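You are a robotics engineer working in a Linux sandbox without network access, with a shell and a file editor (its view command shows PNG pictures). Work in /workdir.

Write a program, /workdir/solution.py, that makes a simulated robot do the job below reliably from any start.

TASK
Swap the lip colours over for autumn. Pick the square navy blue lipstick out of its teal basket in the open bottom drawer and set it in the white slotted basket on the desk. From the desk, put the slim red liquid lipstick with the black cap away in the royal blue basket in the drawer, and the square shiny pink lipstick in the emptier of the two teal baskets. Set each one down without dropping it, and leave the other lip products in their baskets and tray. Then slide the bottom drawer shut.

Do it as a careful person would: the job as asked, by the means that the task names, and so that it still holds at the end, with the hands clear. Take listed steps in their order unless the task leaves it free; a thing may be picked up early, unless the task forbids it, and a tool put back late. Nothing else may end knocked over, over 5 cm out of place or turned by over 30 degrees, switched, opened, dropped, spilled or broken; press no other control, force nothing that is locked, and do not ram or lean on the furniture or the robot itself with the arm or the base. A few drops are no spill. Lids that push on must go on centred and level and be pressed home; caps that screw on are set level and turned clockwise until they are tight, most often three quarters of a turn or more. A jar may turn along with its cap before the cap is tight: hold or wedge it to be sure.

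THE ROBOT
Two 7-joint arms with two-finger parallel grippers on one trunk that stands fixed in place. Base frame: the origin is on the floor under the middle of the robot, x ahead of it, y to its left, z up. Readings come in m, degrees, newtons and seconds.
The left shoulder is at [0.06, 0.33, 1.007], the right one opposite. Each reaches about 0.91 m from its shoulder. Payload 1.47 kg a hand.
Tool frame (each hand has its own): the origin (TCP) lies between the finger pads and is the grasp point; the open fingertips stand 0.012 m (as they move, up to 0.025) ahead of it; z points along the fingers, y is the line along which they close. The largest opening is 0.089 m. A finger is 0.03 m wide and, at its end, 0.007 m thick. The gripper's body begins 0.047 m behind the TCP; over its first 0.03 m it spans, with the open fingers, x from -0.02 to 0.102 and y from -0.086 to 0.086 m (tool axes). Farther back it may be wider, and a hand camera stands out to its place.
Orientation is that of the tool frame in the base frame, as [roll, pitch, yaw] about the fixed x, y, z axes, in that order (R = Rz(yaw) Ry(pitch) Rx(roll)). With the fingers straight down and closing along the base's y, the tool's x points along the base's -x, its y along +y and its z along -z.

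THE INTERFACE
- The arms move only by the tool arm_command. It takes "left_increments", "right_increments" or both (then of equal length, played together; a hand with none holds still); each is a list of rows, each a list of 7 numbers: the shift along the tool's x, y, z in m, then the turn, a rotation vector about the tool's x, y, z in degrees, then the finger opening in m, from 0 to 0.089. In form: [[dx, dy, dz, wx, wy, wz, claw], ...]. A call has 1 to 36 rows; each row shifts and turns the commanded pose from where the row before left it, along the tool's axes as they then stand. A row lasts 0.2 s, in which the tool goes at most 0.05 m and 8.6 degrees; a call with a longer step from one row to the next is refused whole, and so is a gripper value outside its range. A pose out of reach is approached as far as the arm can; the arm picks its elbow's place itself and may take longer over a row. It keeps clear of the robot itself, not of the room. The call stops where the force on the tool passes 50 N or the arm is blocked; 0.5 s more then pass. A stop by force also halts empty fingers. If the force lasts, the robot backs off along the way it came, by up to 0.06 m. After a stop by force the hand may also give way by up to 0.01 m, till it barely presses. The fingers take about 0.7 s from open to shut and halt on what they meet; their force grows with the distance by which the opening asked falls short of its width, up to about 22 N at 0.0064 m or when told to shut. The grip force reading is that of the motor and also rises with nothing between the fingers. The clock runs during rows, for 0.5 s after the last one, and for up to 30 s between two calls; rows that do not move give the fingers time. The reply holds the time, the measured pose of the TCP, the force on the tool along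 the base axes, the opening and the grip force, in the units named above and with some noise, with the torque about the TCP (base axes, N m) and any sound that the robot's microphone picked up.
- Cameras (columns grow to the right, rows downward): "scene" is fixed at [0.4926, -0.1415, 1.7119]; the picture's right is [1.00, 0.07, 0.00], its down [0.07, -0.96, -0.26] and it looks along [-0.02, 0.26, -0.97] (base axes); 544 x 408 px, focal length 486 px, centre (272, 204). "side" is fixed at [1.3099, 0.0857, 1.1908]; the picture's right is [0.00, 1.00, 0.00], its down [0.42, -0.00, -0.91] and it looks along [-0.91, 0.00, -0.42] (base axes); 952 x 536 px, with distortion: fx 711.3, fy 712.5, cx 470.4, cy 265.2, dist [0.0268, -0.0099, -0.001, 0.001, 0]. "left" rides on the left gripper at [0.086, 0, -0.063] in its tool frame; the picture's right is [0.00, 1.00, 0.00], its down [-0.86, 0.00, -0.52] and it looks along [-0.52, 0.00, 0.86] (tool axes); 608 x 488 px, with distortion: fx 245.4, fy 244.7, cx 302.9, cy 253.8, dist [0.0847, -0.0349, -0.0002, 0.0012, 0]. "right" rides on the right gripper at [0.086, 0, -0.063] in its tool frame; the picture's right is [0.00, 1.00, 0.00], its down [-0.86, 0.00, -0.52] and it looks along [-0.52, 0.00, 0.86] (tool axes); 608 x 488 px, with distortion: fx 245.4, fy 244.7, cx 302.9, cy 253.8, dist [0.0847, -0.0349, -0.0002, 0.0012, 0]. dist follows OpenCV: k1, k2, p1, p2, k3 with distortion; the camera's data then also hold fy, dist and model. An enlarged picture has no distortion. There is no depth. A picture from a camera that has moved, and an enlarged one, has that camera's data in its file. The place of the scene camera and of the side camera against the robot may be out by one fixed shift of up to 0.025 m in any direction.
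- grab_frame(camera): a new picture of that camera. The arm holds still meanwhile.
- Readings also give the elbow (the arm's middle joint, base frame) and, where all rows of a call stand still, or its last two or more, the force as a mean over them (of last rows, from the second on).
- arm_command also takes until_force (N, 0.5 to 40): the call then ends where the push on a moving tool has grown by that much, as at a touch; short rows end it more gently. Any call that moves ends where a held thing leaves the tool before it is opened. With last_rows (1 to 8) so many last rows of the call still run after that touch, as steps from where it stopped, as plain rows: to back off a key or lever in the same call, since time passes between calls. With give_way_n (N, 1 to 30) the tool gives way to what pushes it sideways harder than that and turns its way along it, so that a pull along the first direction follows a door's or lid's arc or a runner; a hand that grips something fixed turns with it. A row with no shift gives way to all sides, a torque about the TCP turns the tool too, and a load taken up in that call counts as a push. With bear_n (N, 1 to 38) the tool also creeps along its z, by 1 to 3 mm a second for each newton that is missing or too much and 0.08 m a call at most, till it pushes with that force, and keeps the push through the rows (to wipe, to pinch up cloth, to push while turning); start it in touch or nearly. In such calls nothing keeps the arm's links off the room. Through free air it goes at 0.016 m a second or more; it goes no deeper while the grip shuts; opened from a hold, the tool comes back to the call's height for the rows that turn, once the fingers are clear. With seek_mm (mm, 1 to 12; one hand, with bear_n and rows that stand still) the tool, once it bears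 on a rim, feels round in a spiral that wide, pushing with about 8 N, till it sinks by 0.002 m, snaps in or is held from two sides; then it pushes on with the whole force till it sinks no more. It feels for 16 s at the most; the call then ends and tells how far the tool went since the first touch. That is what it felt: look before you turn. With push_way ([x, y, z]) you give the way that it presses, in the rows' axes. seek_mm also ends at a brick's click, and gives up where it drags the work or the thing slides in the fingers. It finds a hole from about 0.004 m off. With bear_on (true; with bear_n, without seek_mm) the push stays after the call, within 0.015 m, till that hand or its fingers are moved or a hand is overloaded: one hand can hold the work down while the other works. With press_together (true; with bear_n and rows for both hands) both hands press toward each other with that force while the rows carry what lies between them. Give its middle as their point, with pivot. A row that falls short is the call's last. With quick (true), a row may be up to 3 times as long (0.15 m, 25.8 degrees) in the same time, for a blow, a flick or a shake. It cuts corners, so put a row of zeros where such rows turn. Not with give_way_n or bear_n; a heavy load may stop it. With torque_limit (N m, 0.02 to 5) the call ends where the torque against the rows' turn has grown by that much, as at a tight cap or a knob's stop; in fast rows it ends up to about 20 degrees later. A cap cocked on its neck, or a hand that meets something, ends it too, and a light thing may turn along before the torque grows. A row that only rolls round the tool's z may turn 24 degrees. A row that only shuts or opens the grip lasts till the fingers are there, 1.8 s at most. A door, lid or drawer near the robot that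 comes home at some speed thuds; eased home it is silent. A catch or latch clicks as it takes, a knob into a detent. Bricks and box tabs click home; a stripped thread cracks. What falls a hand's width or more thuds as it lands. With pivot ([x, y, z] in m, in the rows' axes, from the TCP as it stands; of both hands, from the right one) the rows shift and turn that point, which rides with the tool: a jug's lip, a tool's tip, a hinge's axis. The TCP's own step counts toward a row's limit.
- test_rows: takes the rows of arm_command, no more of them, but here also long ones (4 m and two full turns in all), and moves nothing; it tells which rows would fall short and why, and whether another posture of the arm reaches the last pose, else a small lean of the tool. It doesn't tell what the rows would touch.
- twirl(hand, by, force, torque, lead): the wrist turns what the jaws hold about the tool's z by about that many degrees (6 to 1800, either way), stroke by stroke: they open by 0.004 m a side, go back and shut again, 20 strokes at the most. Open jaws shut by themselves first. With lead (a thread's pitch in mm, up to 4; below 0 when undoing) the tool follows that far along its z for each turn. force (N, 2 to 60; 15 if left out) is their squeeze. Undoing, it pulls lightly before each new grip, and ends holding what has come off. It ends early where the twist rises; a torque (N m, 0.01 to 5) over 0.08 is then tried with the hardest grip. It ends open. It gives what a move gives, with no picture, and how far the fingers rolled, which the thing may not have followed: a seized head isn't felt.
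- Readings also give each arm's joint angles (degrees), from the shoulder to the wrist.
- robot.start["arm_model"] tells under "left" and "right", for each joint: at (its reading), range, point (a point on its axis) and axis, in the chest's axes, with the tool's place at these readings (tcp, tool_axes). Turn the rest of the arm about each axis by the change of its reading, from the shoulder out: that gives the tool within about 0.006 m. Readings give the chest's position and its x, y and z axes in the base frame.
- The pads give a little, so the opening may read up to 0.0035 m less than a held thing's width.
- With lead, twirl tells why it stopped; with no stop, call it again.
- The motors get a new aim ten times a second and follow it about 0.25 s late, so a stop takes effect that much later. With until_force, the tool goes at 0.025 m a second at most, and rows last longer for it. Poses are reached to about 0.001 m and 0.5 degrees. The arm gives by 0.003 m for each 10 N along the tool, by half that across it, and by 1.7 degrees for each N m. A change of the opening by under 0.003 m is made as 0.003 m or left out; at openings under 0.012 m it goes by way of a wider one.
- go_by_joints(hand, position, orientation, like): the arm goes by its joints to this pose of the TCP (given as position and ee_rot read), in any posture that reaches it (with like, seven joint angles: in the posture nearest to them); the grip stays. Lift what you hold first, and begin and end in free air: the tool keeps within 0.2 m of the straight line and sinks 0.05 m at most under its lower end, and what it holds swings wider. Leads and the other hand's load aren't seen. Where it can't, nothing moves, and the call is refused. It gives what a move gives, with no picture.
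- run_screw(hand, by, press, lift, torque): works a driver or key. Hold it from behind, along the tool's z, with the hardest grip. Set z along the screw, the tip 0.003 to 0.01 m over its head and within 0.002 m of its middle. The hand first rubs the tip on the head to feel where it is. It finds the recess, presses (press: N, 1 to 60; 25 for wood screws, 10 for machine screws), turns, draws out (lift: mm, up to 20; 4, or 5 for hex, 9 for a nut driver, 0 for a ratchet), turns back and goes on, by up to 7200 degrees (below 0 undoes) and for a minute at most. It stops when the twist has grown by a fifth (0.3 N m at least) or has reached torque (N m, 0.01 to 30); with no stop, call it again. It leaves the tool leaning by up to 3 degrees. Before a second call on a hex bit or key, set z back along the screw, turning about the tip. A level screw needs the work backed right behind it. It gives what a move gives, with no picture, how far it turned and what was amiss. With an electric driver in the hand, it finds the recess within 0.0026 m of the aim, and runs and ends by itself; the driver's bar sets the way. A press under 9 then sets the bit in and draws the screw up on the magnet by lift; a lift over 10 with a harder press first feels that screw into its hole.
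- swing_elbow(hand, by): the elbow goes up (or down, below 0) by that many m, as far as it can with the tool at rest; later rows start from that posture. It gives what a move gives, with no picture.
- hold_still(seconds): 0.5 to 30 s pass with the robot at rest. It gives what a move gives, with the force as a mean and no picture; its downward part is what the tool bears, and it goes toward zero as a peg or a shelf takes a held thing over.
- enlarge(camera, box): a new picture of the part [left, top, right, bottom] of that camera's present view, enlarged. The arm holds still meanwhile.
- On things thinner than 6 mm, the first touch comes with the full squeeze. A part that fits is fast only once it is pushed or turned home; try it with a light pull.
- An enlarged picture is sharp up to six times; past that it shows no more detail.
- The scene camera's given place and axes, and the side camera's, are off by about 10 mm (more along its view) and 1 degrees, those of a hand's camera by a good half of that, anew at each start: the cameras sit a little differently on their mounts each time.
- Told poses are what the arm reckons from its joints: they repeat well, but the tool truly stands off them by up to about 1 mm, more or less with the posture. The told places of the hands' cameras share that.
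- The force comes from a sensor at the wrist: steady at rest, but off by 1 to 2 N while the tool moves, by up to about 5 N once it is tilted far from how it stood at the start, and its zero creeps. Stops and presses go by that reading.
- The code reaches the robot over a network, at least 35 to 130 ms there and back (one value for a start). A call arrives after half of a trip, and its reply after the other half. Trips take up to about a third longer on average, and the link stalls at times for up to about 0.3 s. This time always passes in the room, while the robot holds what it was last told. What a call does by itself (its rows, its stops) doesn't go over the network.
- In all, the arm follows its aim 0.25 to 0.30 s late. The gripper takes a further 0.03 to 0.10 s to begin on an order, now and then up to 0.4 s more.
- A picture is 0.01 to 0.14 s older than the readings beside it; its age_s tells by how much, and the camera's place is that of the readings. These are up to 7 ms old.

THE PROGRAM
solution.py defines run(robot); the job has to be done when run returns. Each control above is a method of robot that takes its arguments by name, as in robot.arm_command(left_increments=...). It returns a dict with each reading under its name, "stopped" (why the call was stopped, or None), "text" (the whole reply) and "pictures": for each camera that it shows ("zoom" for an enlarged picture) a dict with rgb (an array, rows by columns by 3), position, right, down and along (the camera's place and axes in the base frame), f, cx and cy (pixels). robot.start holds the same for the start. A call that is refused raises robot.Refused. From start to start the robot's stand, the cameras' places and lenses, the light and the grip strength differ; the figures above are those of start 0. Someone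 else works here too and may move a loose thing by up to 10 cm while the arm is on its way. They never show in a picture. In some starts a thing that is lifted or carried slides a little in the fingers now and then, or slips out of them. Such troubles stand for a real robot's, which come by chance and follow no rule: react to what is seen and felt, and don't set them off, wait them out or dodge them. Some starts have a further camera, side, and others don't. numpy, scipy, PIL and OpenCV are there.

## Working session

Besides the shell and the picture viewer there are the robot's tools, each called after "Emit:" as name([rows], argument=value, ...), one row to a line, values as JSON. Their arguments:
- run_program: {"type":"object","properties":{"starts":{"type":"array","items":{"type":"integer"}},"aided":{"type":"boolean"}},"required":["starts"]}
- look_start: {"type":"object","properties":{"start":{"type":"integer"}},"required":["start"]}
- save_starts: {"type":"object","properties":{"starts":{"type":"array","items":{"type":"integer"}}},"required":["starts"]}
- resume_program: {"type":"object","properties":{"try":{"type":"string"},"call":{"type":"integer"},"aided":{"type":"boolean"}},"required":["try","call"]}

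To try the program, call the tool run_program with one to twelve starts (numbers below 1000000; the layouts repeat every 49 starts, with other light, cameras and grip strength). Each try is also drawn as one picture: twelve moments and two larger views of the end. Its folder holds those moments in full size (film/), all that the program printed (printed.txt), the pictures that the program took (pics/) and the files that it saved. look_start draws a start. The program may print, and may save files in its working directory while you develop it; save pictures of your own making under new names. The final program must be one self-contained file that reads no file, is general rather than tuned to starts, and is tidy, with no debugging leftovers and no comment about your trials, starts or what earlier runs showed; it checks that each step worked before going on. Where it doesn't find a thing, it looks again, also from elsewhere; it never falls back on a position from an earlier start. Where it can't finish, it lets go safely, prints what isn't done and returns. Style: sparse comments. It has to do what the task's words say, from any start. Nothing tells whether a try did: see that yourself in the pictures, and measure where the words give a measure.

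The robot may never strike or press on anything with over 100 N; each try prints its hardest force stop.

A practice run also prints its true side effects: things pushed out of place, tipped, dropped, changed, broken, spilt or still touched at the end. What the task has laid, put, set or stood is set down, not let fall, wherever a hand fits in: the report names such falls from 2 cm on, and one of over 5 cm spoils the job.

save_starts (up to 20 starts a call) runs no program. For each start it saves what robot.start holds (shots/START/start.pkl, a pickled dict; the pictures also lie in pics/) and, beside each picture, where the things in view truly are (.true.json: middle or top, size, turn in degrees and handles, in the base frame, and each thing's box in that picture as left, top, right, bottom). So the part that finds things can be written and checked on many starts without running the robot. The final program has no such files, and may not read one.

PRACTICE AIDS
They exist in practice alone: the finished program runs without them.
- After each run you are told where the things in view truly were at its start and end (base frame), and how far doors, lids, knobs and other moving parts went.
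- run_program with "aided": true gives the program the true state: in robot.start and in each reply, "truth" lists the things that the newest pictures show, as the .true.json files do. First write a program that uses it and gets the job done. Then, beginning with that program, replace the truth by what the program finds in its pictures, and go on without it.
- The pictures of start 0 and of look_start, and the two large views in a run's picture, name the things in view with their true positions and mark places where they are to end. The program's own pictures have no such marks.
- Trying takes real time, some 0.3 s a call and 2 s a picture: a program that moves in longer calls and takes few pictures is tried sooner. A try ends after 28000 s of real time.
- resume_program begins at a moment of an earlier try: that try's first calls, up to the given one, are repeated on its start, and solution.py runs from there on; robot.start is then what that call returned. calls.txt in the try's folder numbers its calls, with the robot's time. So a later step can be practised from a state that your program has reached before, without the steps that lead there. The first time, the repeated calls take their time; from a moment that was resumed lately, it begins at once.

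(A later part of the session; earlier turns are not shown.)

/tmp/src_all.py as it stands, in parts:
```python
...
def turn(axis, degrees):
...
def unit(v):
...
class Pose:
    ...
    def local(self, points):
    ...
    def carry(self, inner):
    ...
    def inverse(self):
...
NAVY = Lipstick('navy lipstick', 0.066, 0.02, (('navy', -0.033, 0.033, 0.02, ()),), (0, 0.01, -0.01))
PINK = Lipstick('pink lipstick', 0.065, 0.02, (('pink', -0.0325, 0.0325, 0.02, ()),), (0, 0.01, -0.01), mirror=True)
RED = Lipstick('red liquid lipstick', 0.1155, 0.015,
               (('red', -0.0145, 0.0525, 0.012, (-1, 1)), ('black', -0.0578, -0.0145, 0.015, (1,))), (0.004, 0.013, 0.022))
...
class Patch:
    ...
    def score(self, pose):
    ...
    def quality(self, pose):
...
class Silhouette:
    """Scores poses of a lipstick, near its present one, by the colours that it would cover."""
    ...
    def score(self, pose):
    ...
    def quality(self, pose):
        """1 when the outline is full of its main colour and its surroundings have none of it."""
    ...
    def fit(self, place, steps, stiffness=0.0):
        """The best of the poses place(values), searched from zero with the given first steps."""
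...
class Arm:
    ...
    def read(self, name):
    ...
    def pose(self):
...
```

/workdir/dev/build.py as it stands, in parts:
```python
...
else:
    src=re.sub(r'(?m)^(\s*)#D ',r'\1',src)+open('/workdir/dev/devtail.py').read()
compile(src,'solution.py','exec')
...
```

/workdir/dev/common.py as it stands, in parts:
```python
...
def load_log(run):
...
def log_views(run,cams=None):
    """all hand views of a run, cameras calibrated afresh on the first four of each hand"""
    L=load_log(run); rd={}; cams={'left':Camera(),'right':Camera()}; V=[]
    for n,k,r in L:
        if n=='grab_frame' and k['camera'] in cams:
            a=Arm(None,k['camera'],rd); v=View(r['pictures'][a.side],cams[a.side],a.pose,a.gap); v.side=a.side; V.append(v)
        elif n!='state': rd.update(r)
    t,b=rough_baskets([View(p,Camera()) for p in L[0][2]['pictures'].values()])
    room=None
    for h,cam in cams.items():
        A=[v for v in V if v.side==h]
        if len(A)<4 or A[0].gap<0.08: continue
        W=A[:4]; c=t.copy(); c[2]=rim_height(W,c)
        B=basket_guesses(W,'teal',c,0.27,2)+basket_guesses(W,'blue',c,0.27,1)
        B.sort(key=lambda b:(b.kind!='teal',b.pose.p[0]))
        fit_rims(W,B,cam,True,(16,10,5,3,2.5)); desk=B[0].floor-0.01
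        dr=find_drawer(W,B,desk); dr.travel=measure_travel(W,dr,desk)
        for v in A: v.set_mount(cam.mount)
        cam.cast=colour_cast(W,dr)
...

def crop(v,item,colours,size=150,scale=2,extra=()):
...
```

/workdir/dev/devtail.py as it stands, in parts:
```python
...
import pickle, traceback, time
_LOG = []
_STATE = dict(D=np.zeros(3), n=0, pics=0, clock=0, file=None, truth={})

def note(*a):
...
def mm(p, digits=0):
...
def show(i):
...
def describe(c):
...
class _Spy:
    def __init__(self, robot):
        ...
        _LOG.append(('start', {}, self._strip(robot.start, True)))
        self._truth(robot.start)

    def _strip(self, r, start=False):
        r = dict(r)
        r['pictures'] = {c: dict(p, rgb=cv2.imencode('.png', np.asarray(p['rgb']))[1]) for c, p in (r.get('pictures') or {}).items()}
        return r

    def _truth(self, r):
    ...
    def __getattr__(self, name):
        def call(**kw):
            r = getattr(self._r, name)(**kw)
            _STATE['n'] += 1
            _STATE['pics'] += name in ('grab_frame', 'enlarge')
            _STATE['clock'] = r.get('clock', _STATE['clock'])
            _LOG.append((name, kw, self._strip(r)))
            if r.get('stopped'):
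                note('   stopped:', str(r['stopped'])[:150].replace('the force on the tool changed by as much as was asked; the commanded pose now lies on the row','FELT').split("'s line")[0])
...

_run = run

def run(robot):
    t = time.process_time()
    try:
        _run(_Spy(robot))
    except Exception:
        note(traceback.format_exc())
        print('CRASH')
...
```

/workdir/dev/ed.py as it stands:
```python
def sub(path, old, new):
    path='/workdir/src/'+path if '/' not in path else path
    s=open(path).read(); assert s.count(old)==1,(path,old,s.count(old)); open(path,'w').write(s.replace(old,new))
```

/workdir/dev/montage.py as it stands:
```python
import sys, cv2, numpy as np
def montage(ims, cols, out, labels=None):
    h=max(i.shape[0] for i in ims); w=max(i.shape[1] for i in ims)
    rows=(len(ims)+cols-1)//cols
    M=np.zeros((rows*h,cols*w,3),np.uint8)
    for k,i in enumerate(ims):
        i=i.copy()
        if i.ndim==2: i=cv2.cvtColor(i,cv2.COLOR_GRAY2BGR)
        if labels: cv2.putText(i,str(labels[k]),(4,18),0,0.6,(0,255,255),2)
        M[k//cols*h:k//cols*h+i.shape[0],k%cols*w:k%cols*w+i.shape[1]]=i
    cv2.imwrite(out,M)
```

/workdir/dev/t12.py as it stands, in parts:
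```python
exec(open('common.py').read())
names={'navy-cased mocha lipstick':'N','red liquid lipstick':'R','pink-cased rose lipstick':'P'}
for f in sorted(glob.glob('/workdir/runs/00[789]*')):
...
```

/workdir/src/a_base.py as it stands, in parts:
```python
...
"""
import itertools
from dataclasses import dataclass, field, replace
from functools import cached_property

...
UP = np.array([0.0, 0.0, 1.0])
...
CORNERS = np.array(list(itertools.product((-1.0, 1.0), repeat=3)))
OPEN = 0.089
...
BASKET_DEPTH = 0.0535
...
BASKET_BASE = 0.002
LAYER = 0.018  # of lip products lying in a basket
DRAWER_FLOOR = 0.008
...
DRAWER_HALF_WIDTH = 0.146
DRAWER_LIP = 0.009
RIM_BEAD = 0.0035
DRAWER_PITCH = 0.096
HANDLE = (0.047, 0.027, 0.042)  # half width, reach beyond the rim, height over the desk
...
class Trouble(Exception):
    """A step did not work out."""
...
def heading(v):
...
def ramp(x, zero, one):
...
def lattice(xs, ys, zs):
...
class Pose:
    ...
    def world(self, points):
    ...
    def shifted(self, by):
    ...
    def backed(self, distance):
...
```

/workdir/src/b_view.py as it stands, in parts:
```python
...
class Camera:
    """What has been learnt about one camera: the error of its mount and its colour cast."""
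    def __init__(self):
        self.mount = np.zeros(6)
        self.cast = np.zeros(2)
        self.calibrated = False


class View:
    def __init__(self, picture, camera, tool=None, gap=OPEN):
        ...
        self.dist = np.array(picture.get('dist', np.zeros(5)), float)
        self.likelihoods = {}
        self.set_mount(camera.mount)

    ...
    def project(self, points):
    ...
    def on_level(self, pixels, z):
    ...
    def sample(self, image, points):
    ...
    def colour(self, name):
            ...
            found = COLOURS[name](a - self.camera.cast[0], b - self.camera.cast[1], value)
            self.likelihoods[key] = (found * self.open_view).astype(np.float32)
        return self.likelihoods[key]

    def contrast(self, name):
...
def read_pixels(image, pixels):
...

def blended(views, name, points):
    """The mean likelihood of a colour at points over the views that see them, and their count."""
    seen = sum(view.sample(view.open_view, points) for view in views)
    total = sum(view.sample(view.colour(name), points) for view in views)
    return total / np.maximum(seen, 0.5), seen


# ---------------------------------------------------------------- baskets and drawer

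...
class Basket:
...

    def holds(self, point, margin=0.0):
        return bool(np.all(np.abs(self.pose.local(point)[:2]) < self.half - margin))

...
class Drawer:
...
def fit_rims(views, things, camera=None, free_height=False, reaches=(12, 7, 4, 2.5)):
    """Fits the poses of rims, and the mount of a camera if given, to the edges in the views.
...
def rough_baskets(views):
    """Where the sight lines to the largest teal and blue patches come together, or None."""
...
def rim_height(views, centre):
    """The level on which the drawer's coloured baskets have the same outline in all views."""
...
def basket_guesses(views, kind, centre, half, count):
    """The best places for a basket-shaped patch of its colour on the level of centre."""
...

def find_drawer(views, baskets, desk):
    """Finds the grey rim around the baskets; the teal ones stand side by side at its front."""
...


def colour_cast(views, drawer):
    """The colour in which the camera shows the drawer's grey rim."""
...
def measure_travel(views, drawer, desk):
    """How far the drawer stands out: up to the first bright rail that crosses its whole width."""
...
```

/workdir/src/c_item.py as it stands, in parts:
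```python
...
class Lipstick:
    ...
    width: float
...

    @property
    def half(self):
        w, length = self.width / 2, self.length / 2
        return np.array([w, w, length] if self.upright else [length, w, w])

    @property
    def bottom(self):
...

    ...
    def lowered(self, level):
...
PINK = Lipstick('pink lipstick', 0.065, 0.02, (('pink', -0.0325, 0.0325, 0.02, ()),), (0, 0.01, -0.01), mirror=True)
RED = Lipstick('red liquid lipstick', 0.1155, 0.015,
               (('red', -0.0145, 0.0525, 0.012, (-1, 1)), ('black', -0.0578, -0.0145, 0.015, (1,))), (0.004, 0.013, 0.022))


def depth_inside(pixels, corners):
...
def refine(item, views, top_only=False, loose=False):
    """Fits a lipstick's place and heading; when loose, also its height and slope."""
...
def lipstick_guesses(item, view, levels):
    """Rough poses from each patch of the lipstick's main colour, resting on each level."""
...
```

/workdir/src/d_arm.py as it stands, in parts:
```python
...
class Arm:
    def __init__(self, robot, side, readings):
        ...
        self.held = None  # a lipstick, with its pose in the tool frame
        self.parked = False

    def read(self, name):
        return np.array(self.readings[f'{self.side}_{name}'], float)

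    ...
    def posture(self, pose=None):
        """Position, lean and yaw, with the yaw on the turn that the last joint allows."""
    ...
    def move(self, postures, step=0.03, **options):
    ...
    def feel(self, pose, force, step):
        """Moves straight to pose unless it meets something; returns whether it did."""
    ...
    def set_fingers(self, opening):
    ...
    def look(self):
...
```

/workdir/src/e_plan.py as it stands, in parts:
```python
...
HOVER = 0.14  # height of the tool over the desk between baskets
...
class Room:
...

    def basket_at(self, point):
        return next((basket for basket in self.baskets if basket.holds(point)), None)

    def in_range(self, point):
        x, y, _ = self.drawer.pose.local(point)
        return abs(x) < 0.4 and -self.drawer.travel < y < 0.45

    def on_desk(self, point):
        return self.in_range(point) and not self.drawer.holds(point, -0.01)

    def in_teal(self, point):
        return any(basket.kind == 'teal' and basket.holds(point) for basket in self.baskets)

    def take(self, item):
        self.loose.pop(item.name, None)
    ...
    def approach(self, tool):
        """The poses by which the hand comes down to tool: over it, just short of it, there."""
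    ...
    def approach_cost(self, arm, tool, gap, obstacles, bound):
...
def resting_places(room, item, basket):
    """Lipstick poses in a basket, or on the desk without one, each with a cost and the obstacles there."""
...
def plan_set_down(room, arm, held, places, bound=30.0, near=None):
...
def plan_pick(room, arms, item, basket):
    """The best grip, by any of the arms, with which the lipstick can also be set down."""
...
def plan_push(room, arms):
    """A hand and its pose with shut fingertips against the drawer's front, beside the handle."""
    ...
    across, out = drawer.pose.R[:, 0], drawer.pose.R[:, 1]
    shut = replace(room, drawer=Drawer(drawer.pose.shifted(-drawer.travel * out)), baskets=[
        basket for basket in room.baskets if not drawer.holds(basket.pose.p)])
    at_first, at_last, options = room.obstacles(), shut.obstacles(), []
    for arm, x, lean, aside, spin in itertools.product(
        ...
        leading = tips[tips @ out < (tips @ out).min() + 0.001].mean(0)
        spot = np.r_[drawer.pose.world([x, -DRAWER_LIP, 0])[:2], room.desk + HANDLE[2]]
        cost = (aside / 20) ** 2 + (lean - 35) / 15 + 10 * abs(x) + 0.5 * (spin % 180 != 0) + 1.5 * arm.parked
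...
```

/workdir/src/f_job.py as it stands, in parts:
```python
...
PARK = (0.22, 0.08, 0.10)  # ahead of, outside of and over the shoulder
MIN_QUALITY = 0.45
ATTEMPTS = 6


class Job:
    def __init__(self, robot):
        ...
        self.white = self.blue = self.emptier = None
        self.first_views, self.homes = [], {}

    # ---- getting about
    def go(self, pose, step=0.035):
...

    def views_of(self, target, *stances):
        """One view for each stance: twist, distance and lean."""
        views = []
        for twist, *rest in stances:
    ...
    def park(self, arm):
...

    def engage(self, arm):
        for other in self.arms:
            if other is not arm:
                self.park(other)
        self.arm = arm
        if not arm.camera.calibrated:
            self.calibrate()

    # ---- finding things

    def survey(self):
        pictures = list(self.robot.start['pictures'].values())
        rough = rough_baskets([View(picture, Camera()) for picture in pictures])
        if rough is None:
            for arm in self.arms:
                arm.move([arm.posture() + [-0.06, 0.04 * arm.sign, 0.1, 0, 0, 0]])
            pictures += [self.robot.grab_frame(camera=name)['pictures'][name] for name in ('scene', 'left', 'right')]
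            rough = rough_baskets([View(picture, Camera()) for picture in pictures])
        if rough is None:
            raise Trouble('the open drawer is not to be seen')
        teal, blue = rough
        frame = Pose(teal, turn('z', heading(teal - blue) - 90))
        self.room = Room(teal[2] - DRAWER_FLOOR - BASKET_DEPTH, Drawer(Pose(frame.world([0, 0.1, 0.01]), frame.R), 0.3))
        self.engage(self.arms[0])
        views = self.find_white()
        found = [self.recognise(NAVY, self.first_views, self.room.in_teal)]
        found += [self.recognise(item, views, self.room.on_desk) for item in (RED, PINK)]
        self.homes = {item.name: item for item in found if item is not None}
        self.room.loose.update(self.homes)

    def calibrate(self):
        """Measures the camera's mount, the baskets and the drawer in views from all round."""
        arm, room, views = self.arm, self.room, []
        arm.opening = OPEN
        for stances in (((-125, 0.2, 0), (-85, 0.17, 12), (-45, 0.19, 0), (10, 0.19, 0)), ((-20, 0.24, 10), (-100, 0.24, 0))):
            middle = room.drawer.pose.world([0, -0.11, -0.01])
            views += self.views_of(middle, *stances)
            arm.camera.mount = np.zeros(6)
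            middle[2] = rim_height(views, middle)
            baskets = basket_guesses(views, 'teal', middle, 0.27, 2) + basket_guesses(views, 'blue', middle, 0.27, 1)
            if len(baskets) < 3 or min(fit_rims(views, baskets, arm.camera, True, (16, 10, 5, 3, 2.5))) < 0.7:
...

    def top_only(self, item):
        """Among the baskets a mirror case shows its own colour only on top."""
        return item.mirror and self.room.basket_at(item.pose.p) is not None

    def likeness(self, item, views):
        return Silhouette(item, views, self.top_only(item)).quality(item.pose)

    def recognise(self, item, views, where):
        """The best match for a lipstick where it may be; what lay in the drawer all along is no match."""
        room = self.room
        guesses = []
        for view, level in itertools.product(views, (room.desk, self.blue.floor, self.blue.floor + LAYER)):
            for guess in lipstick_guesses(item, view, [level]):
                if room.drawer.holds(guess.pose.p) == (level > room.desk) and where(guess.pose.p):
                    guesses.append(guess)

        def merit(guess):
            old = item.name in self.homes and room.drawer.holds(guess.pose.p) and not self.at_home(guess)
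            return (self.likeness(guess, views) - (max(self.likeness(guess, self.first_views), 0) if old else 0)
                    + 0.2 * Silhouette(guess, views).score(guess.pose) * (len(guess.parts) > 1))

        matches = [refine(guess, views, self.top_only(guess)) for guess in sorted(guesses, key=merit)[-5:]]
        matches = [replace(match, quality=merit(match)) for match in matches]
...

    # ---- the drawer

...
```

```bash
cd /workdir/dev && cat > t13.py <<'E'
exec(open('common.py').read())
import re
names={'navy-cased mocha lipstick':(NAVY,-0.017),'red liquid lipstick':(RED,0.0165),'pink-cased rose lipstick':(PINK,0)}
ims=[]
def inhand(item,v,stiff=0.004):
    tool=v.tool
    def place(values,start=tool.inverse().carry(item.pose)):
        dx,dz,pitch=values
        return tool.carry(Pose(start.p+[dx,0,dz],turn('y',pitch)@start.R))
    S=Silhouette(item,[v]); q=S.fit(place,np.array([0.004,0.004,6.0]),stiff)
    return q,S.score(item.pose),S.score(q),S.quality(q)
for run in sys.argv[1:]:
    V,room,D=log_views(run)
    L=load_log(run); k=0; rd={}; last={}
    for n,kw,r in L:
        rd.update(r); tr=r.get('truth'); tr=tr['things'] if isinstance(tr,dict) else tr or []
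        for t in tr: last[t['name']]=t
        if n!='grab_frame': continue
        v=V[k]; k+=1
        if not 0.012<v.gap<0.023: continue
        for name,(item,off) in names.items():
            t,c=last[name],last.get(name+' cap')
            p=np.array(t['centre'])
            if np.linalg.norm(v.tool.local(p))>0.05 or item is PINK or c is None: continue
            ax=unit(p-np.array(c['centre']))
            if np.linalg.norm(p-np.array(c['centre']))>0.04: continue
            ax=unit(ax-(ax@v.tool.R[:,1])*v.tool.R[:,1]); y=v.tool.R[:,1]; z=np.cross(ax,y)
            if z[2]<0: y,z=-y,-z
            it=replace(item,pose=Pose(p-ax*0.0168,np.c_[ax,y,z]))
            q,s0,s1,ql=inhand(it,v)
            d=v.tool.local(q.p)-v.tool.local(it.pose.p); ang=np.degrees(cv2.Rodrigues(q.R@it.pose.R.T)[0][:,0])@v.tool.R[:,1]
            res=[]
            for dx,dz,pt in ((0.008,0,0),(-0.008,0,0),(0,0.006,0),(0,0,15),(0,0,-15)):
                h=v.tool.inverse().carry(it.pose); w=replace(it,pose=v.tool.carry(Pose(h.p+[dx,0,dz],turn('y',pt)@h.R)))
                q2,a,b,_=inhand(w,v); e=v.tool.local(q2.p)-h.p; an=np.degrees(cv2.Rodrigues(q2.R@it.pose.R.T)[0][:,0])@v.tool.R[:,1]
                res.append(f'[{e[0]*1e3:.0f} {e[2]*1e3:.0f} {an:.0f} +{b-a:.2f}]')
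            print(run[-7:],k,item.name[:4],(v.tool.local(it.pose.p)*1e3).round(),'->',(d*1e3).round(1),round(ang,1),f'{s0:.2f} {s1:.2f} q{ql:.2f}',*res)
            ims.append(crop(v,it,[p[0] for p in item.parts],230,1,[replace(it,pose=q)])[...,::-1].copy()[...,::-1].copy()[...,::-1].copy())
montage([i[...,::-1].copy() for i in ims[:16]],8,'m1.png',list(range(16)))
E
python t13.py 009_start8 009_start10 009_start13
```

```text
_start8 9 navy [ 9. -0. 27.] -> [-2.4 -0.   3.3] -5.6 0.73 0.76 q0.91 [-1 3 -2 +0.18] [-3 4 -6 +0.15] [-3 4 -5 +0.09] [-1 1 8 +0.04] [-3 4 -16 +0.03]
_start8 10 navy [ 9.  0. 28.] -> [-4.2  0.   4.7] -4.5 0.64 0.70 q0.92 [-3 4 -0 +0.20] [-4 5 -5 +0.16] [-4 5 -5 +0.12] [-4 3 9 +0.07] [-5 6 -16 +0.08]
_start8 11 navy [ 9. -0. 27.] -> [-3.7  0.   4.4] -2.8 0.64 0.69 q0.92 [-2 3 -2 +0.20] [-4 4 -7 +0.19] [-5 5 -7 +0.12] [-2 2 8 +0.06] [-4 4 -17 +0.05]
_start8 15 red  [-22.   0.  19.] -> [3.6 0.  2.4] -1.3 0.47 0.55 q0.84 [6 -0 0 +0.04] [-1 4 -0 +0.28] [2 4 -2 +0.06] [2 2 -5 +0.36] [3 3 -2 +0.16]
_start8 16 red  [-22.   0.  18.] -> [ 2.8 -0.   1. ] -0.5 0.51 0.59 q0.88 [6 -1 2 +0.05] [-0 3 -2 +0.26] [1 2 -1 +0.04] [3 0 -1 +0.31] [1 2 -3 +0.12]
_start8 17 red  [-22.  -0.  19.] -> [ 2.6 -0.   3.7] -1.5 0.42 0.56 q0.93 [5 1 -0 +0.03] [0 6 -3 +0.36] [1 5 -2 +0.04] [3 3 -2 +0.34] [2 4 -2 +0.21]
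start10 9 navy [ 9.  0. 29.] -> [-1.1 -0.   2.4] -4.8 0.76 0.78 q0.87 [-1 2 -3 +0.17] [-2 2 -6 +0.14] [-1 2 -5 +0.08] [1 -1 8 +0.03] [-1 3 -17 +0.02]
start10 10 navy [ 8. -1. 29.] -> [-2.1  0.   3.5] -1.1 0.64 0.68 q0.90 [-2 3 -0 +0.17] [-2 3 -4 +0.19] [-2 4 -2 +0.08] [-0 -0 8 +0.04] [-3 4 -18 +0.04]
start10 11 navy [ 8. -0. 29.] -> [-1.4  0.   2.6] -3.6 0.67 0.70 q0.90 [-1 2 -3 +0.17] [-2 3 -4 +0.19] [-2 3 -3 +0.07] [0 -1 9 +0.03] [-2 3 -17 +0.03]
start10 19 red  [ 4. -1. 19.] -> [-0.4 -0.   7.3] 15.0 -0.04 0.17 q0.42 [1 6 15 +0.32] [-2 8 13 +0.30] [-0 10 16 +0.25] [1 7 18 +0.19] [-2 6 11 +0.34]
start10 20 red  [ 3.  1. 20.] -> [-0.2  0.   4.8] 8.8 0.33 0.44 q0.64 [1 5 9 +0.19] [-0 5 8 +0.35] [-1 7 9 +0.13] [1 5 11 +0.21] [-0 5 7 +0.27]
start10 21 red  [ 3. -0. 19.] -> [0.1 0.  1.8] 1.1 0.34 0.35 q0.59 [3 -1 1 +0.13] [-10 9 -1 +0.13] [-5 8 6 +0.06] [-0 8 16 +0.22] [0 1 0 +0.19]
start13 9 navy [ 8. -1. 29.] -> [ 0.6 -0.   0.5] -1.3 0.77 0.78 q0.85 [1 -1 2 +0.14] [0 1 -4 +0.15] [0 1 -4 +0.08] [1 -1 8 +0.03] [-1 1 -15 +0.01]
start13 10 navy [ 8. -0. 29.] -> [-0.8 -0.   2.1] -6.9 0.72 0.75 q0.94 [-1 3 -4 +0.19] [-1 3 -5 +0.20] [-1 3 -5 +0.08] [1 -1 8 +0.03] [-1 2 -16 +0.02]
start13 11 navy [ 8.  0. 30.] -> [-0.3  0.   1.1] -6.9 0.75 0.77 q0.93 [-1 2 -4 +0.19] [-1 2 -8 +0.18] [-0 1 -8 +0.09] [1 -1 7 +0.03] [-0 1 -16 +0.01]
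start13 19 red  [-24.   1.  27.] -> [ 2.6 -0.   1.2] -1.1 0.35 0.42 q0.78 [6 -2 0 +0.07] [-0 4 -2 +0.32] [0 3 -2 +0.06] [3 0 -1 +0.44] [1 2 -1 +0.30]
start13 20 red  [-24.   1.  27.] -> [ 0.4 -0.   1.5] -2.8 0.45 0.52 q0.81 [4 -1 -2 +0.11] [-3 4 -5 +0.26] [-2 3 -4 +0.11] [3 0 -1 +0.50] [-1 2 -4 +0.09]
start13 21 red  [-24.   1.  27.] -> [ 2.9 -0.   1.6] 0.0 0.33 0.40 q0.81 [7 -2 1 +0.07] [0 4 -1 +0.33] [1 3 -0 +0.04] [2 0 -2 +0.49] [2 2 -0 +0.30]
```

View /workdir/dev/m1.png

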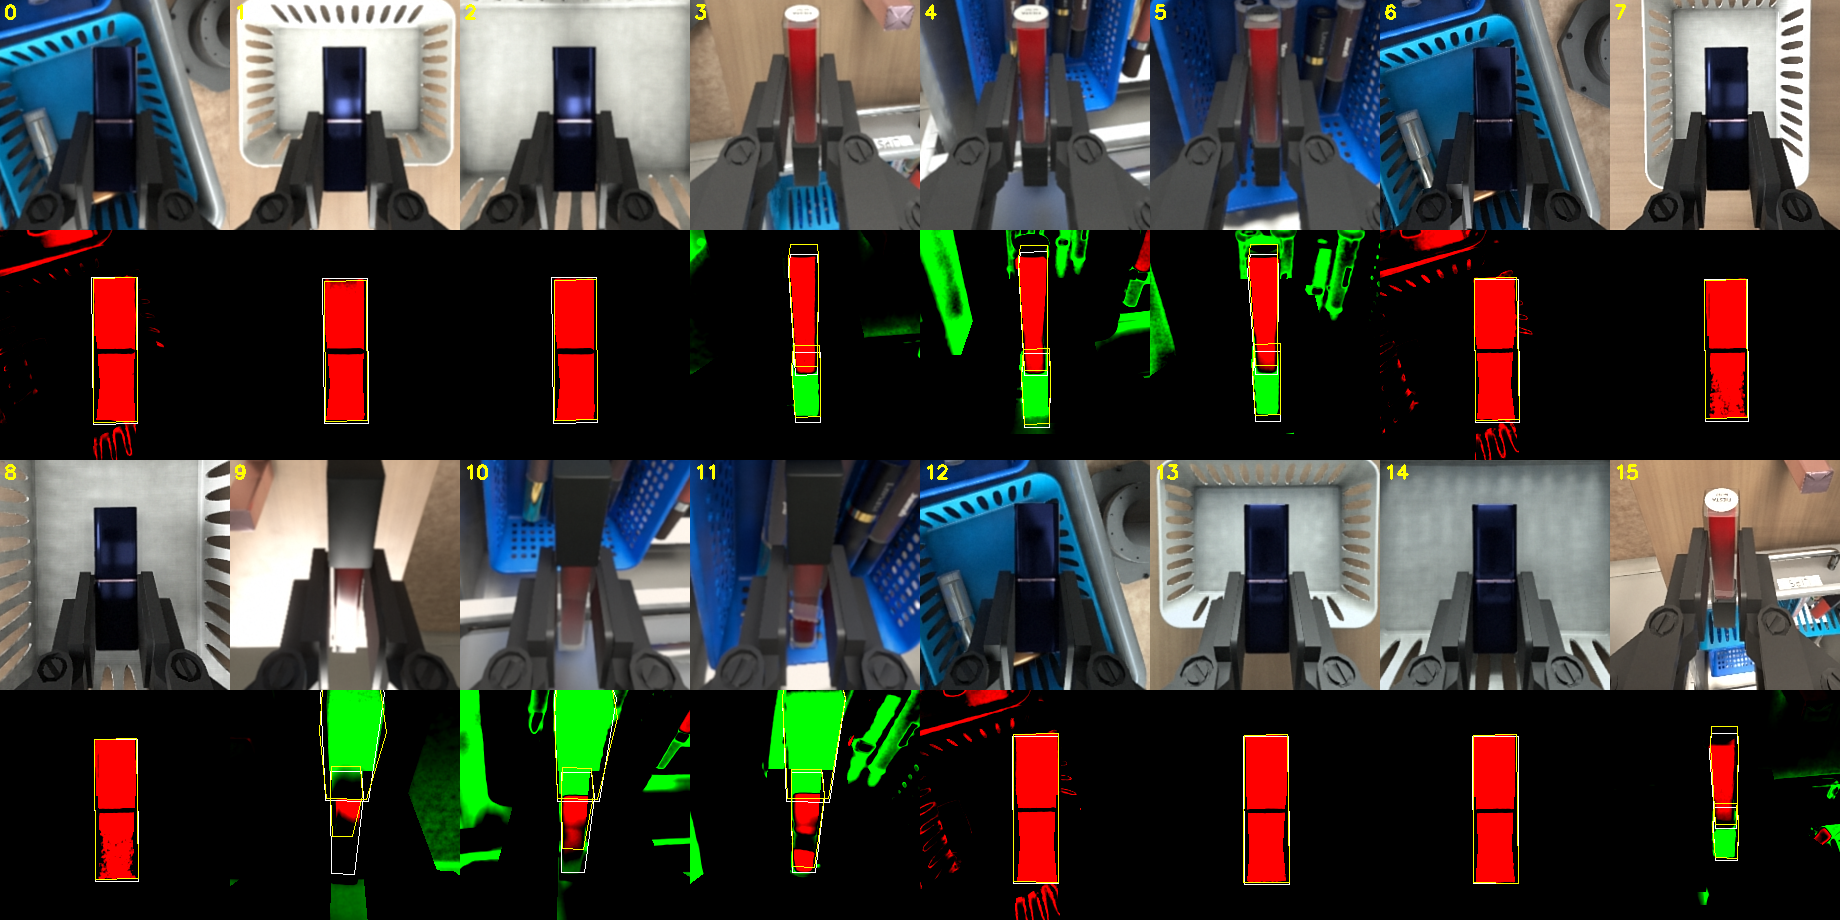

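```bash
cd /workdir && cp -r src /tmp/src_bak1 && python - <<'E'
import sys; sys.path.insert(0,'dev')
from ed import sub
sub('a_base.py','import itertools\nfrom dataclasses','import copy\nimport itertools\nfrom dataclasses')
sub('a_base.py','from functools import cached_property','from functools import cached_property, partial')
sub('a_base.py','DRAWER_LIP = 0.009\n','DRAWER_LIP = 0.009\nFRONT_SETBACK = 0.014  # of the drawer\'s face behind its rim\n')
sub('e_plan.py','drawer.pose.world([x, -DRAWER_LIP, 0])','drawer.pose.world([x, -FRONT_SETBACK, 0])')
sub('b_view.py','''        self.likelihoods = {}
        self.set_mount''','''        self.likelihoods, self.counted = {}, 1.0
        self.set_mount''')
sub('b_view.py','''(found * self.open_view).astype(np.float32)
        return self.likelihoods[key]
''','''(found * self.open_view * self.counted).astype(np.float32)
        return self.likelihoods[key]

    def since(self, before, level, keep=None):
        """This view with colour only where it differs from an earlier one, and over the points keep."""
        rows, columns = self.rgb.shape[:2]
        pixels = lattice(np.arange(rows), np.arange(columns), [0])[:, 1::-1]
        at = before.project(self.on_level(pixels, level)).reshape(rows, columns, 2)
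        change, near = 0, np.ones((3, 3))
        for new, old, weight in zip(self.logs, before.logs, (1.0, 1.0, 0.6)):
            old = read_pixels(old, at)
            old += np.median(new - old)
            change += weight * np.maximum(np.maximum(new - cv2.dilate(old, near), cv2.erode(old, near) - new), 0)
        changed = cv2.morphologyEx(ramp(change, 0.07, 0.16), cv2.MORPH_OPEN, near)
        view = copy.copy(self)
        view.likelihoods, view.counted = {}, cv2.dilate(changed, near)
        if keep is not None:
            cv2.fillConvexPoly(view.counted, cv2.convexHull(self.project(keep).round().astype(np.int32)), 1.0)
        return view
''')
sub('b_view.py','''def blended(views, name, points):
    """The mean likelihood of a colour at points over the views that see them, and their count."""
    seen = sum(view.sample(view.open_view, points) for view in views)
    total = sum(view.sample(view.colour(name), points) for view in views)
    return total / np.maximum(seen, 0.5), seen


''','')
sub('d_arm.py','''        self.parked = False

    def read''','''        self.parked = False
        self.first_views = []  # of the drawer, before this hand took anything

    def read''')
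sub('b_view.py','''        self.cast = np.zeros(2)
        self.calibrated = False
''','''        self.cast = np.zeros(2)
''')
s=open('src/f_job.py').read()
a=s.index('    def engage(self, arm):'); b=s.index('    # ---- the drawer')
s=s[:a]+'''    def engage(self, arm):
        for other in self.arms:
            if other is not arm:
                self.park(other)
        self.arm = arm

    def rise(self):
        arm = self.arm
        if arm.pose.p[2] < self.room.desk + HOVER - 0.01:
            over, short, _ = self.room.approach(arm.pose)
            arm.move([arm.posture(short), arm.posture(over)], 0.012)

    # ---- finding things

    def survey(self):
        pictures = list(self.robot.start['pictures'].values())
        rough = rough_baskets([View(picture, Camera()) for picture in pictures])
        if rough is None:
            for arm in self.arms:
                arm.move([arm.posture() + [-0.06, 0.04 * arm.sign, 0.1, 0, 0, 0]])
            pictures += [self.robot.grab_frame(camera=name)['pictures'][name] for name in ('scene', 'left', 'right')]
            rough = rough_baskets([View(picture, Camera()) for picture in pictures])
        if rough is None:
            raise Trouble('the open drawer is not to be seen')
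        teal, blue = rough
        frame = Pose(teal, turn('z', heading(teal - blue) - 90))
        drawer = Drawer(Pose(frame.world([0, 0.1, 0.01]), frame.R), 0.3)
        self.room = Room(teal[2] - DRAWER_FLOOR - BASKET_DEPTH, drawer)
        self.engage(self.arms[0])
        self.calibrate()
        self.find_navy()
        self.find_white()

    def calibrate(self):
        """Measures the camera's mount, the baskets and the drawer in views from all round."""
        arm, room, views = self.arm, self.room, []
        arm.opening = OPEN
        for stances in (DRAWER_STANCES, FURTHER_STANCES):
            middle = room.drawer.pose.world([0, -0.11, -0.01])
            views += self.views_of(middle, stances)
            arm.camera.mount = np.zeros(6)
            middle[2] = rim_height(views, middle)
            baskets = basket_guesses(views, 'teal', middle, 0.27, 2) + basket_guesses(views, 'blue', middle, 0.27, 1)
            if len(baskets) < 3 or min(fit_rims(views, baskets, arm.camera, True, (16, 10, 5, 3, 2.5))) < 0.7:
                continue
            desk = baskets[0].floor - BASKET_BASE - DRAWER_FLOOR
            drawer = find_drawer(views, baskets, desk)
            if drawer is not None:
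                drawer.travel = measure_travel(views, drawer, desk)
                if drawer.travel:
                    break
        else:
            raise Trouble('the baskets in the drawer cannot be made out')
        arm.first_views = views
        arm.camera.cast = colour_cast(views, drawer)
        #D note('calibrated', arm.side, 'desk', round(desk, 4), 'drawer', mm(drawer.pose.p), round(heading(drawer.pose.R[:, 0]), 1), 'travel', round(drawer.travel, 4), [mm(b.pose.p) for b in baskets], 'cast', arm.camera.cast.round(2))
        if not room.baskets:
            room.desk, room.drawer, room.baskets = desk, drawer, baskets
            bare = [basket.survey(views) for basket in baskets]
            self.emptier, self.blue = baskets[int(bare[1] > bare[0])], baskets[2]

    def find_navy(self):
        room = self.room
        navy = room.recognise(NAVY, self.arm.first_views, room.in_teal, self.blue.levels)
        for basket in room.baskets[:2]:
            navy = navy or room.recognise(NAVY, self.views_of(basket.pose.p, CLOSE_STANCES), room.in_teal, basket.levels)
        if navy is not None:
            room.loose[navy.name], self.last_seen[navy.name] = navy, navy.pose.p
            self.navy_home = navy.pose.world(CORNERS * (navy.half + 0.004))

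    def desk_spots(self):
        return [self.room.drawer.pose.world([x, y, 0]) for x, y in DESK_SPOTS]

    def find_white(self):
        if not any(self.scan_desk(spot) for spot in self.desk_spots()):
            raise Trouble('the white basket is not to be found')

    def scan_desk(self, spot):
        """Notes the lipsticks and the white basket around a spot; returns whether the basket was seen."""
        room = self.room
        target = np.r_[spot[:2], room.desk]
        views = self.views_of(target, DESK_STANCES)
        for item in self.pending:
            in_drawer = item.name in room.loose and room.drawer.holds(room.loose[item.name].pose.p)
            if not in_drawer and (self.arm.held is None or self.arm.held.name != item.name):
                self.remember(room.recognise(item, views, room.on_desk, [room.desk]))
        guesses = basket_guesses(views, 'white', target + UP * (BASKET_DEPTH + BASKET_BASE), 0.33, 4)
        white = best_basket(views, [guess for guess in guesses if not room.drawer.holds(guess.pose.p)])
        #D note('white', white and mm(white.pose.p))
        if white is not None:
            if self.white is None:
                self.white = white
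                room.baskets.append(white)
            self.white.pose = white.pose
        return white is not None

    def scan_drawer(self, item):
        """Looks for a lipstick among what has changed in the drawer, which is full of lookalikes."""
        room, views = self.room, []
        for before in self.arm.first_views[:len(DRAWER_STANCES)]:
            self.go(before.tool)
            views.append(self.arm.look().since(before, self.blue.levels[1], self.navy_home if item is NAVY else None))
        levels = self.blue.levels + [self.blue.pose.p[2]]
        self.remember(room.recognise(item, views, partial(room.drawer.holds, margin=-0.03), levels, loose=True))

    def remember(self, item):
        if item is not None:
            self.room.loose[item.name], self.last_seen[item.name] = item, item.pose.p

    def search(self, item):
        """Looks about, nearest to where the lipstick was last seen first, until it is found."""
        room = self.room
        self.arm.opening = OPEN
        last = self.last_seen.get(item.name, self.desk_spots()[0])
        spots = sorted(self.desk_spots(), key=lambda spot: np.linalg.norm((spot - last)[:2]))
        scans = [partial(self.scan_desk, spot) for spot in spots]
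        scans.insert(0 if room.drawer.holds(last) else 1, partial(self.scan_drawer, item))
        for scan in scans:
            scan()
            if item.name in room.loose:
                return room.loose[item.name]
        return None

    def confirm(self, view, *guesses):
        """The lipstick as the view shows it, near one of the guesses, or None."""
        seen = max((refine(guess, [view], self.room.top_only(guess)) for guess in guesses), key=lambda item: item.quality)
        #D note('confirm', show(guesses[0]), '->', show(seen))
        return seen if seen.quality > MIN_QUALITY else None

    def unmoved(self, basket, view):
        """Checks a basket from above, and finds it anew if it is not where it was."""
        was, trial = basket.pose, replace(basket)
        share = fit_rims([view], [trial])[0]
        #D note('basket', basket.kind, round(share, 2), mm(trial.pose.p - basket.pose.p, 1))
        if share > 0.6:
            if trial.pose.near(was, 0.004, 3):
                return True
            basket.pose = trial.pose
        elif basket is self.white:
            self.find_white()
        else:
            views = self.views_of(was.p, CLOSE_STANCES)
            found = best_basket(views, basket_guesses(views, basket.kind, was.p, 0.2, 2), was.p)
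            if found is None:
                raise Trouble(f'the {basket.kind} basket is not to be found')
            basket.pose = Pose(found.pose.p, found.pose.R @ turn('z', 180 * (found.pose.R[:, 0] @ was.R[:, 0] < 0)))
        return False

    # ---- moving a lipstick

    def transfer(self, item, basket):
        room, put, why = self.room, False, 'it did not stay there'
        for _ in range(ATTEMPTS):
            try:
                self.rise()
                if self.arm.held is not None:
                    self.set_down(None)
                found = room.loose.get(item.name) or self.search(item)
                if found is None and not put:
                    why = 'it is not to be found'
                    break
                if found is None or basket.holds(found.pose.p, 0.005):
                    self.pending.remove(item)
                    return
                put = False
                goal = self.pick(found, basket)
                put = self.set_down(goal) and goal is basket
            except Trouble as trouble:
                #D note('trouble', trouble)
                why = trouble
                room.loose.pop(item.name, None)
                self.last_seen[item.name] = self.arm.pose.p
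        raise Trouble(f'the {item.name} could not be put in its place: {why}')

    def reach_over(self, item, basket):
        """Brings a hand over the lipstick; returns the grip, the lipstick as seen, and where it can go."""
        room = self.room
        for _ in range(4):
            goal, grip = basket, plan_pick(room, self.arms, item, basket)
            if grip is None:
                goal, grip = None, plan_pick(room, self.arms, item, None)
            if grip is None:
                raise Trouble(f'there is no room to grip the {item.name}')
            #D note('grip', describe(grip))
            self.engage(grip.arm)
            if not grip.arm.first_views:
                self.calibrate()
            grip.arm.opening = grip.opening
            self.go(room.approach(grip.tool)[0])
            seen = self.confirm(grip.arm.look(), item)
            if seen is None:
                raise Trouble(f'the {item.name} is no longer there')
            grip = replace(grip, tool=seen.pose.carry(item.pose.inverse()).carry(grip.tool))
            close, item = seen.pose.near(item.pose, 0.01, 20 if item.upright else 8), seen
            self.remember(item)
            obstacles, bound = room.obstacles(item, item.bottom), grip.cost + 3
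            if close and room.approach_cost(grip.arm, grip.tool, grip.opening, obstacles, bound) < bound:
                return grip, item, goal
        raise Trouble(f'no grip on the {item.name} holds good')

    def pick(self, item, basket):
        """Takes the lipstick; returns the basket, or None if it must first be relaid on the desk."""
        grip, item, goal = self.reach_over(item, basket)
        arm, tool = self.arm, grip.tool
        over, short, _ = self.room.approach(tool)
        arm.move([arm.posture(over), arm.posture(short)], 0.01, until_force=6.0)
        seen = self.confirm(arm.look(), item)
        if seen is None or abs(tool.local(seen.pose.p)[1]) > (grip.opening - item.width) / 2 + 0.002:
            raise Trouble(f'the {item.name} is no longer under the fingers')
        if arm.feel(tool.backed(0.0 if item.upright else -0.008), 2.5, 0.0015):
            if (tool.p - arm.pose.p) @ tool.R[:, 2] > 0.004:
                raise Trouble(f'the fingers met something beside the {item.name}')
            #D note('touched', mm(tool.local(arm.pose.p), 1), arm.read('contact_force'))
            arm.move([arm.posture(arm.pose.backed(0.0012))])
        held = replace(grip.held, pose=grip.held.pose.shifted(arm.pose.local(tool.p) * [1, 0, 1]))
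        arm.set_fingers(0.0)
        #D note('gripped', arm.gap, arm.read('grasp_force'), arm.read('contact_force'))
        if not -0.005 < arm.gap - item.width < 0.003:
            arm.set_fingers(grip.opening)
            raise Trouble(f'the fingers did not close on the {item.name}')
        arm.held = held
        self.room.take(item)
        self.rise()
        return goal

    def set_down(self, basket):
        """Lowers what is held into the basket, or to the desk, until it rests; returns whether it went as planned."""
        room, arm = self.room, self.arm
        for _ in range(4):
            plan = plan_set_down(room, arm, arm.held, resting_places(room, arm.held, basket), near=arm.pose)
            if plan is None:
                raise Trouble(f'there is no room to set the {arm.held.name} down')
            #D note('set down', describe(plan))
            over, short, tool = room.approach(plan.tool)
            self.go(over, 0.02)
            if basket is None or self.unmoved(basket, arm.look()):
                break
        else:
            raise Trouble(f'the {basket.kind} basket does not keep its place')
        if not (arm.feel(short, 5.0, 0.01) or arm.feel(tool.backed(-LAYER - 0.006), 3.0, 0.0015)):
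            raise Trouble(f'the {arm.held.name} found nothing to rest on')
        #D note('touched', mm(tool.local(arm.pose.p), 1), arm.read('contact_force'))
        if arm.pose.p[2] - tool.p[2] > (0.018 if basket else 0.035):
            raise Trouble(f'the {arm.held.name} met something on the way down')
        arm.move([arm.posture(arm.pose.shifted(UP * 0.0005))])
        placed = replace(arm.held, pose=arm.pose.carry(arm.held.pose))
        arm.held, self.last_seen[placed.name] = None, placed.pose.p
        arm.set_fingers(plan.opening)
        self.rise()
        view = arm.look()
        self.remember(self.confirm(view, placed, placed.lowered(basket.floor if basket else room.desk)))
        if basket is not None:
            self.unmoved(basket, view)
        return basket is None or basket.holds(placed.pose.p, 0.005)

    # ---- the drawer

    def shut_drawer(self):
        room = self.room
        push = plan_push(room, self.arms)
        if push is None:
            raise Trouble('neither hand can get at the drawer')
        #D note('push', describe(push))
        self.engage(push.arm)
        arm, out, travel = push.arm, room.drawer.pose.R[:, 1], room.drawer.travel
        over, short, before = room.approach(push.tool.shifted(0.025 * out))
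        arm.opening = 0.0
        self.go(over)
        arm.move([arm.posture(short), arm.posture(before)], 0.01, until_force=6.0)
        arm.feel(push.tool.shifted(-0.015 * out), 38, 0.003)
        #D note('drawer', mm(arm.pose.p - push.tool.p, 1), arm.read('contact_force'))
        for force in (6, 20):
            home = (arm.feel(push.tool.shifted((0.012 - travel) * out), force + 6, 0.008)
                    or arm.feel(push.tool.shifted((-0.05 - travel) * out), force, 0.0004))
            gone = (push.tool.p - arm.pose.p) @ out
            #D note('drawer', mm(arm.pose.p - push.tool.p, 1), arm.read('contact_force'), travel)
            home = home and gone > travel - 0.012
            if home:
                break
        arm.move([arm.posture(arm.pose.shifted(0.08 * out))], 0.02)
        room.slide_drawer(min(gone, travel))
        self.rise()
        if not home:
            raise Trouble('the drawer does not go all the way in')

    def withdraw(self):
        """Sets down what is still held and takes the hand out of the way."""
        if self.room is not None:
            self.rise()
            if self.arm.held is not None:
                self.set_down(None)
            self.park(self.arm)


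def run(robot):
    job = Job(robot)
    steps = [('finding the baskets', job.survey),
             ('putting the navy lipstick in the white basket', lambda: job.transfer(NAVY, job.white)),
             ('putting the red liquid lipstick in the blue basket', lambda: job.transfer(RED, job.blue)),
             ('putting the pink lipstick in the emptier teal basket', lambda: job.transfer(PINK, job.emptier)),
             ('shutting the drawer', job.shut_drawer)]
    try:
        while steps:
            steps[0][1]()
            steps.pop(0)
    except (Trouble, robot.Refused) as trouble:
        print(f'Not done: {", ".join(name for name, _ in steps)} ({trouble}).')
    try:
        job.withdraw()
    except (Trouble, robot.Refused) as trouble:
        print(f'Not done: withdrawing the hand ({trouble}).')
'''
open('src/f_job.py','w').write(s)
sub('f_job.py','''MIN_QUALITY = 0.45
ATTEMPTS = 6
''','''ATTEMPTS = 8

# Stances for looking: twist of the hand, distance, lean.
DRAWER_STANCES = ((-125, 0.2, 0), (-85, 0.17, 12), (-45, 0.19, 0), (10, 0.19, 0))
FURTHER_STANCES = ((-20, 0.24, 10), (-100, 0.24, 0))
CLOSE_STANCES = ((-20, 0.17, 0), (-110, 0.16, 10))
DESK_STANCES = ((-10, 0.27, 0), (-100, 0.25, 10))
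DESK_SPOTS = ((0.03, 0.17), (-0.06, 0.09), (0.12, 0.22), (0.0, 0.3), (0.14, 0.06))  # from the drawer's front
''')
sub('f_job.py','''        self.first_views, self.homes = [], {}
''','''        self.pending = [NAVY, RED, PINK]
        self.last_seen, self.navy_home = {}, None
''')
sub('f_job.py','''    def views_of(self, target, *stances):
        """One view for each stance: twist, distance and lean."""
''','''    def views_of(self, target, stances):
''')
sub('f_job.py','''            room.loose[navy.name], self.last_seen[navy.name] = navy, navy.pose.p
''','''            self.remember(navy)
''')
sub('c_item.py','''RED = Lipstick(''','''MIN_QUALITY = 0.45
RED = Lipstick(''')
sub('c_item.py','''MIN_QUALITY = 0.45
RED''','RED')
sub('c_item.py','''(0.004, 0.013, 0.022))
''','''(0.004, 0.013, 0.022))
MIN_QUALITY = 0.45
''')
sub('b_view.py','''    def holds(self, point, margin=0.0):
        return bool(''','''    @property
    def levels(self):
        return [self.floor, self.floor + LAYER]

    def holds(self, point, margin=0.0):
        return bool(''')
sub('b_view.py','''def find_drawer(''','''def best_basket(views, guesses, near=None):
    """Fits the guesses; returns the one whose rim matches best, or the match nearest to a point."""
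    matches = [(fit_rims(views, [guess])[0], guess) for guess in guesses]
    matches = [(-share if near is None else np.linalg.norm(guess.pose.p - near), guess)
               for share, guess in matches if share > 0.75]
    return min(matches, key=lambda match: match[0], default=(0, None))[1]


def find_drawer(''')
sub('e_plan.py','''    def take(self, item):''','''    def top_only(self, item):
        """Among the baskets a mirror case shows its own colour only on top."""
        return item.mirror and self.drawer.holds(item.pose.p)

    def recognise(self, item, views, where, levels, loose=False):
        """The best match for a lipstick that rests about on one of the levels where it may be, or None."""
        def merit(guess):
            silhouette = Silhouette(guess, views, self.top_only(guess))
            return silhouette.quality(guess.pose) + 0.3 * silhouette.score(guess.pose)

        guesses = [guess for view in views for guess in lipstick_guesses(item, view, levels) if where(guess.pose.p)]
        matches = [refine(guess, views, self.top_only(guess), loose) for guess in sorted(guesses, key=merit)[-5:]]
        #D note('recognise', item.name, len(guesses), [(show(m)) for m in sorted(matches, key=merit)[::-1][:4]])
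        return max((match for match in matches if match.quality > MIN_QUALITY), key=merit, default=None)

    def slide_drawer(self, by):
        """Notes that the drawer has gone in, and that what it holds is out of the way."""
        self.baskets = [basket for basket in self.baskets if not self.drawer.holds(basket.pose.p)]
        self.loose = {name: item for name, item in self.loose.items() if not self.drawer.holds(item.pose.p)}
        self.drawer = Drawer(self.drawer.pose.shifted(-by * self.drawer.pose.R[:, 1]), self.drawer.travel - by)

    def take(self, item):''')
sub('e_plan.py','''    def basket_at(self, point):
        return next((basket for basket in self.baskets if basket.holds(point)), None)

    def in_range(self, point):
        x, y, _ = self.drawer.pose.local(point)
        return abs(x) < 0.4 and -self.drawer.travel < y < 0.45

    def on_desk(self, point):
        return self.in_range(point) and not self.drawer.holds(point, -0.01)
''','''    def on_desk(self, point):
        x, y, _ = self.drawer.pose.local(point)
        return abs(x) < 0.3 and -self.drawer.travel < y < 0.4 and not self.drawer.holds(point, 0.005)
''')
sub('e_plan.py','''    shut = replace(room, drawer=Drawer(drawer.pose.shifted(-drawer.travel * out)), baskets=[
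        basket for basket in room.baskets if not drawer.holds(basket.pose.p)])
''','''    shut = replace(room)
    shut.slide_drawer(drawer.travel)
''')
# dev: fault injection
sub('dev/devtail.py','''        def call(**kw):
            r = getattr(self._r, name)(**kw)
''','''        def call(**kw):
            fault = self._fault(name, kw)
            r = getattr(self._r, name)(**kw)
            if fault:
                r = dict(r, stopped='the held thing left the tool (injected)')
            self._last = dict(self._last, **r)
''')
sub('dev/devtail.py','''    def _strip(self''','''    def _fault(self, name, kw):
        if name != 'arm_command' or not FAULTS:
            return False
        key = next(k for k in kw if k.endswith('increments'))
        rows, gap = kw[key], self._last[key.split('_')[0] + '_finger_gap']
        held = _STATE['job'].arm.held
        if held is None or rows[-1][6] != 0.0 or len(rows) < 6:
            self._phase = 0
            return False
        self._phase += 1
        plan = self._plan.get(held.name)
        if plan is None or plan[0] != self._phase:
            return False
        del self._plan[held.name]
        i = int(plan[1] * (len(rows) - 3))
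        new = [list(r) for r in rows[:i + 2]]
        for r in new[i:]:
            r[6] = held.width + 0.012
        kw[key] = (new + [[0.0] * 6 + [held.width + 0.012]] + [[0.0] * 7] * 3)[-36:]
        kw.pop('until_force', None)
        note('INJECT slip', held.name, plan)
        return True

    def _strip(self''')
sub('dev/devtail.py','''        self._truth(robot.start)
''','''        self._truth(robot.start)
        self._last, self._phase = dict(robot.start), 0
        rng = np.random.default_rng(int(abs(sum(robot.start['pictures']['left']['position'])) * 1e7) + FAULTS)
        self._plan = {i.name: (int(rng.choice([1, 2, 2])), round(rng.uniform(0.25, 1), 2)) for i in (NAVY, RED, PINK)}
''')
sub('dev/devtail.py','''_run = run
''','''_run = run
_init = Job.__init__

def _job_init(self, robot):
    _init(self, robot)
    _STATE['job'] = self
Job.__init__ = _job_init
''')
sub('dev/devtail.py','''_LOG = []
''','''_LOG = []
FAULTS = __FAULTS__
''')
sub('dev/build.py',"open('/workdir/dev/devtail.py').read()","open('/workdir/dev/devtail.py').read().replace('__FAULTS__',next((a[7:] for a in sys.argv if a.startswith('faults=')),'0'))")
E
python dev/build.py faults=1 && python -m pyflakes solution.py 2>&1 | head
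```

```text
1613 lines
python3.13: No module named pyflakes
```

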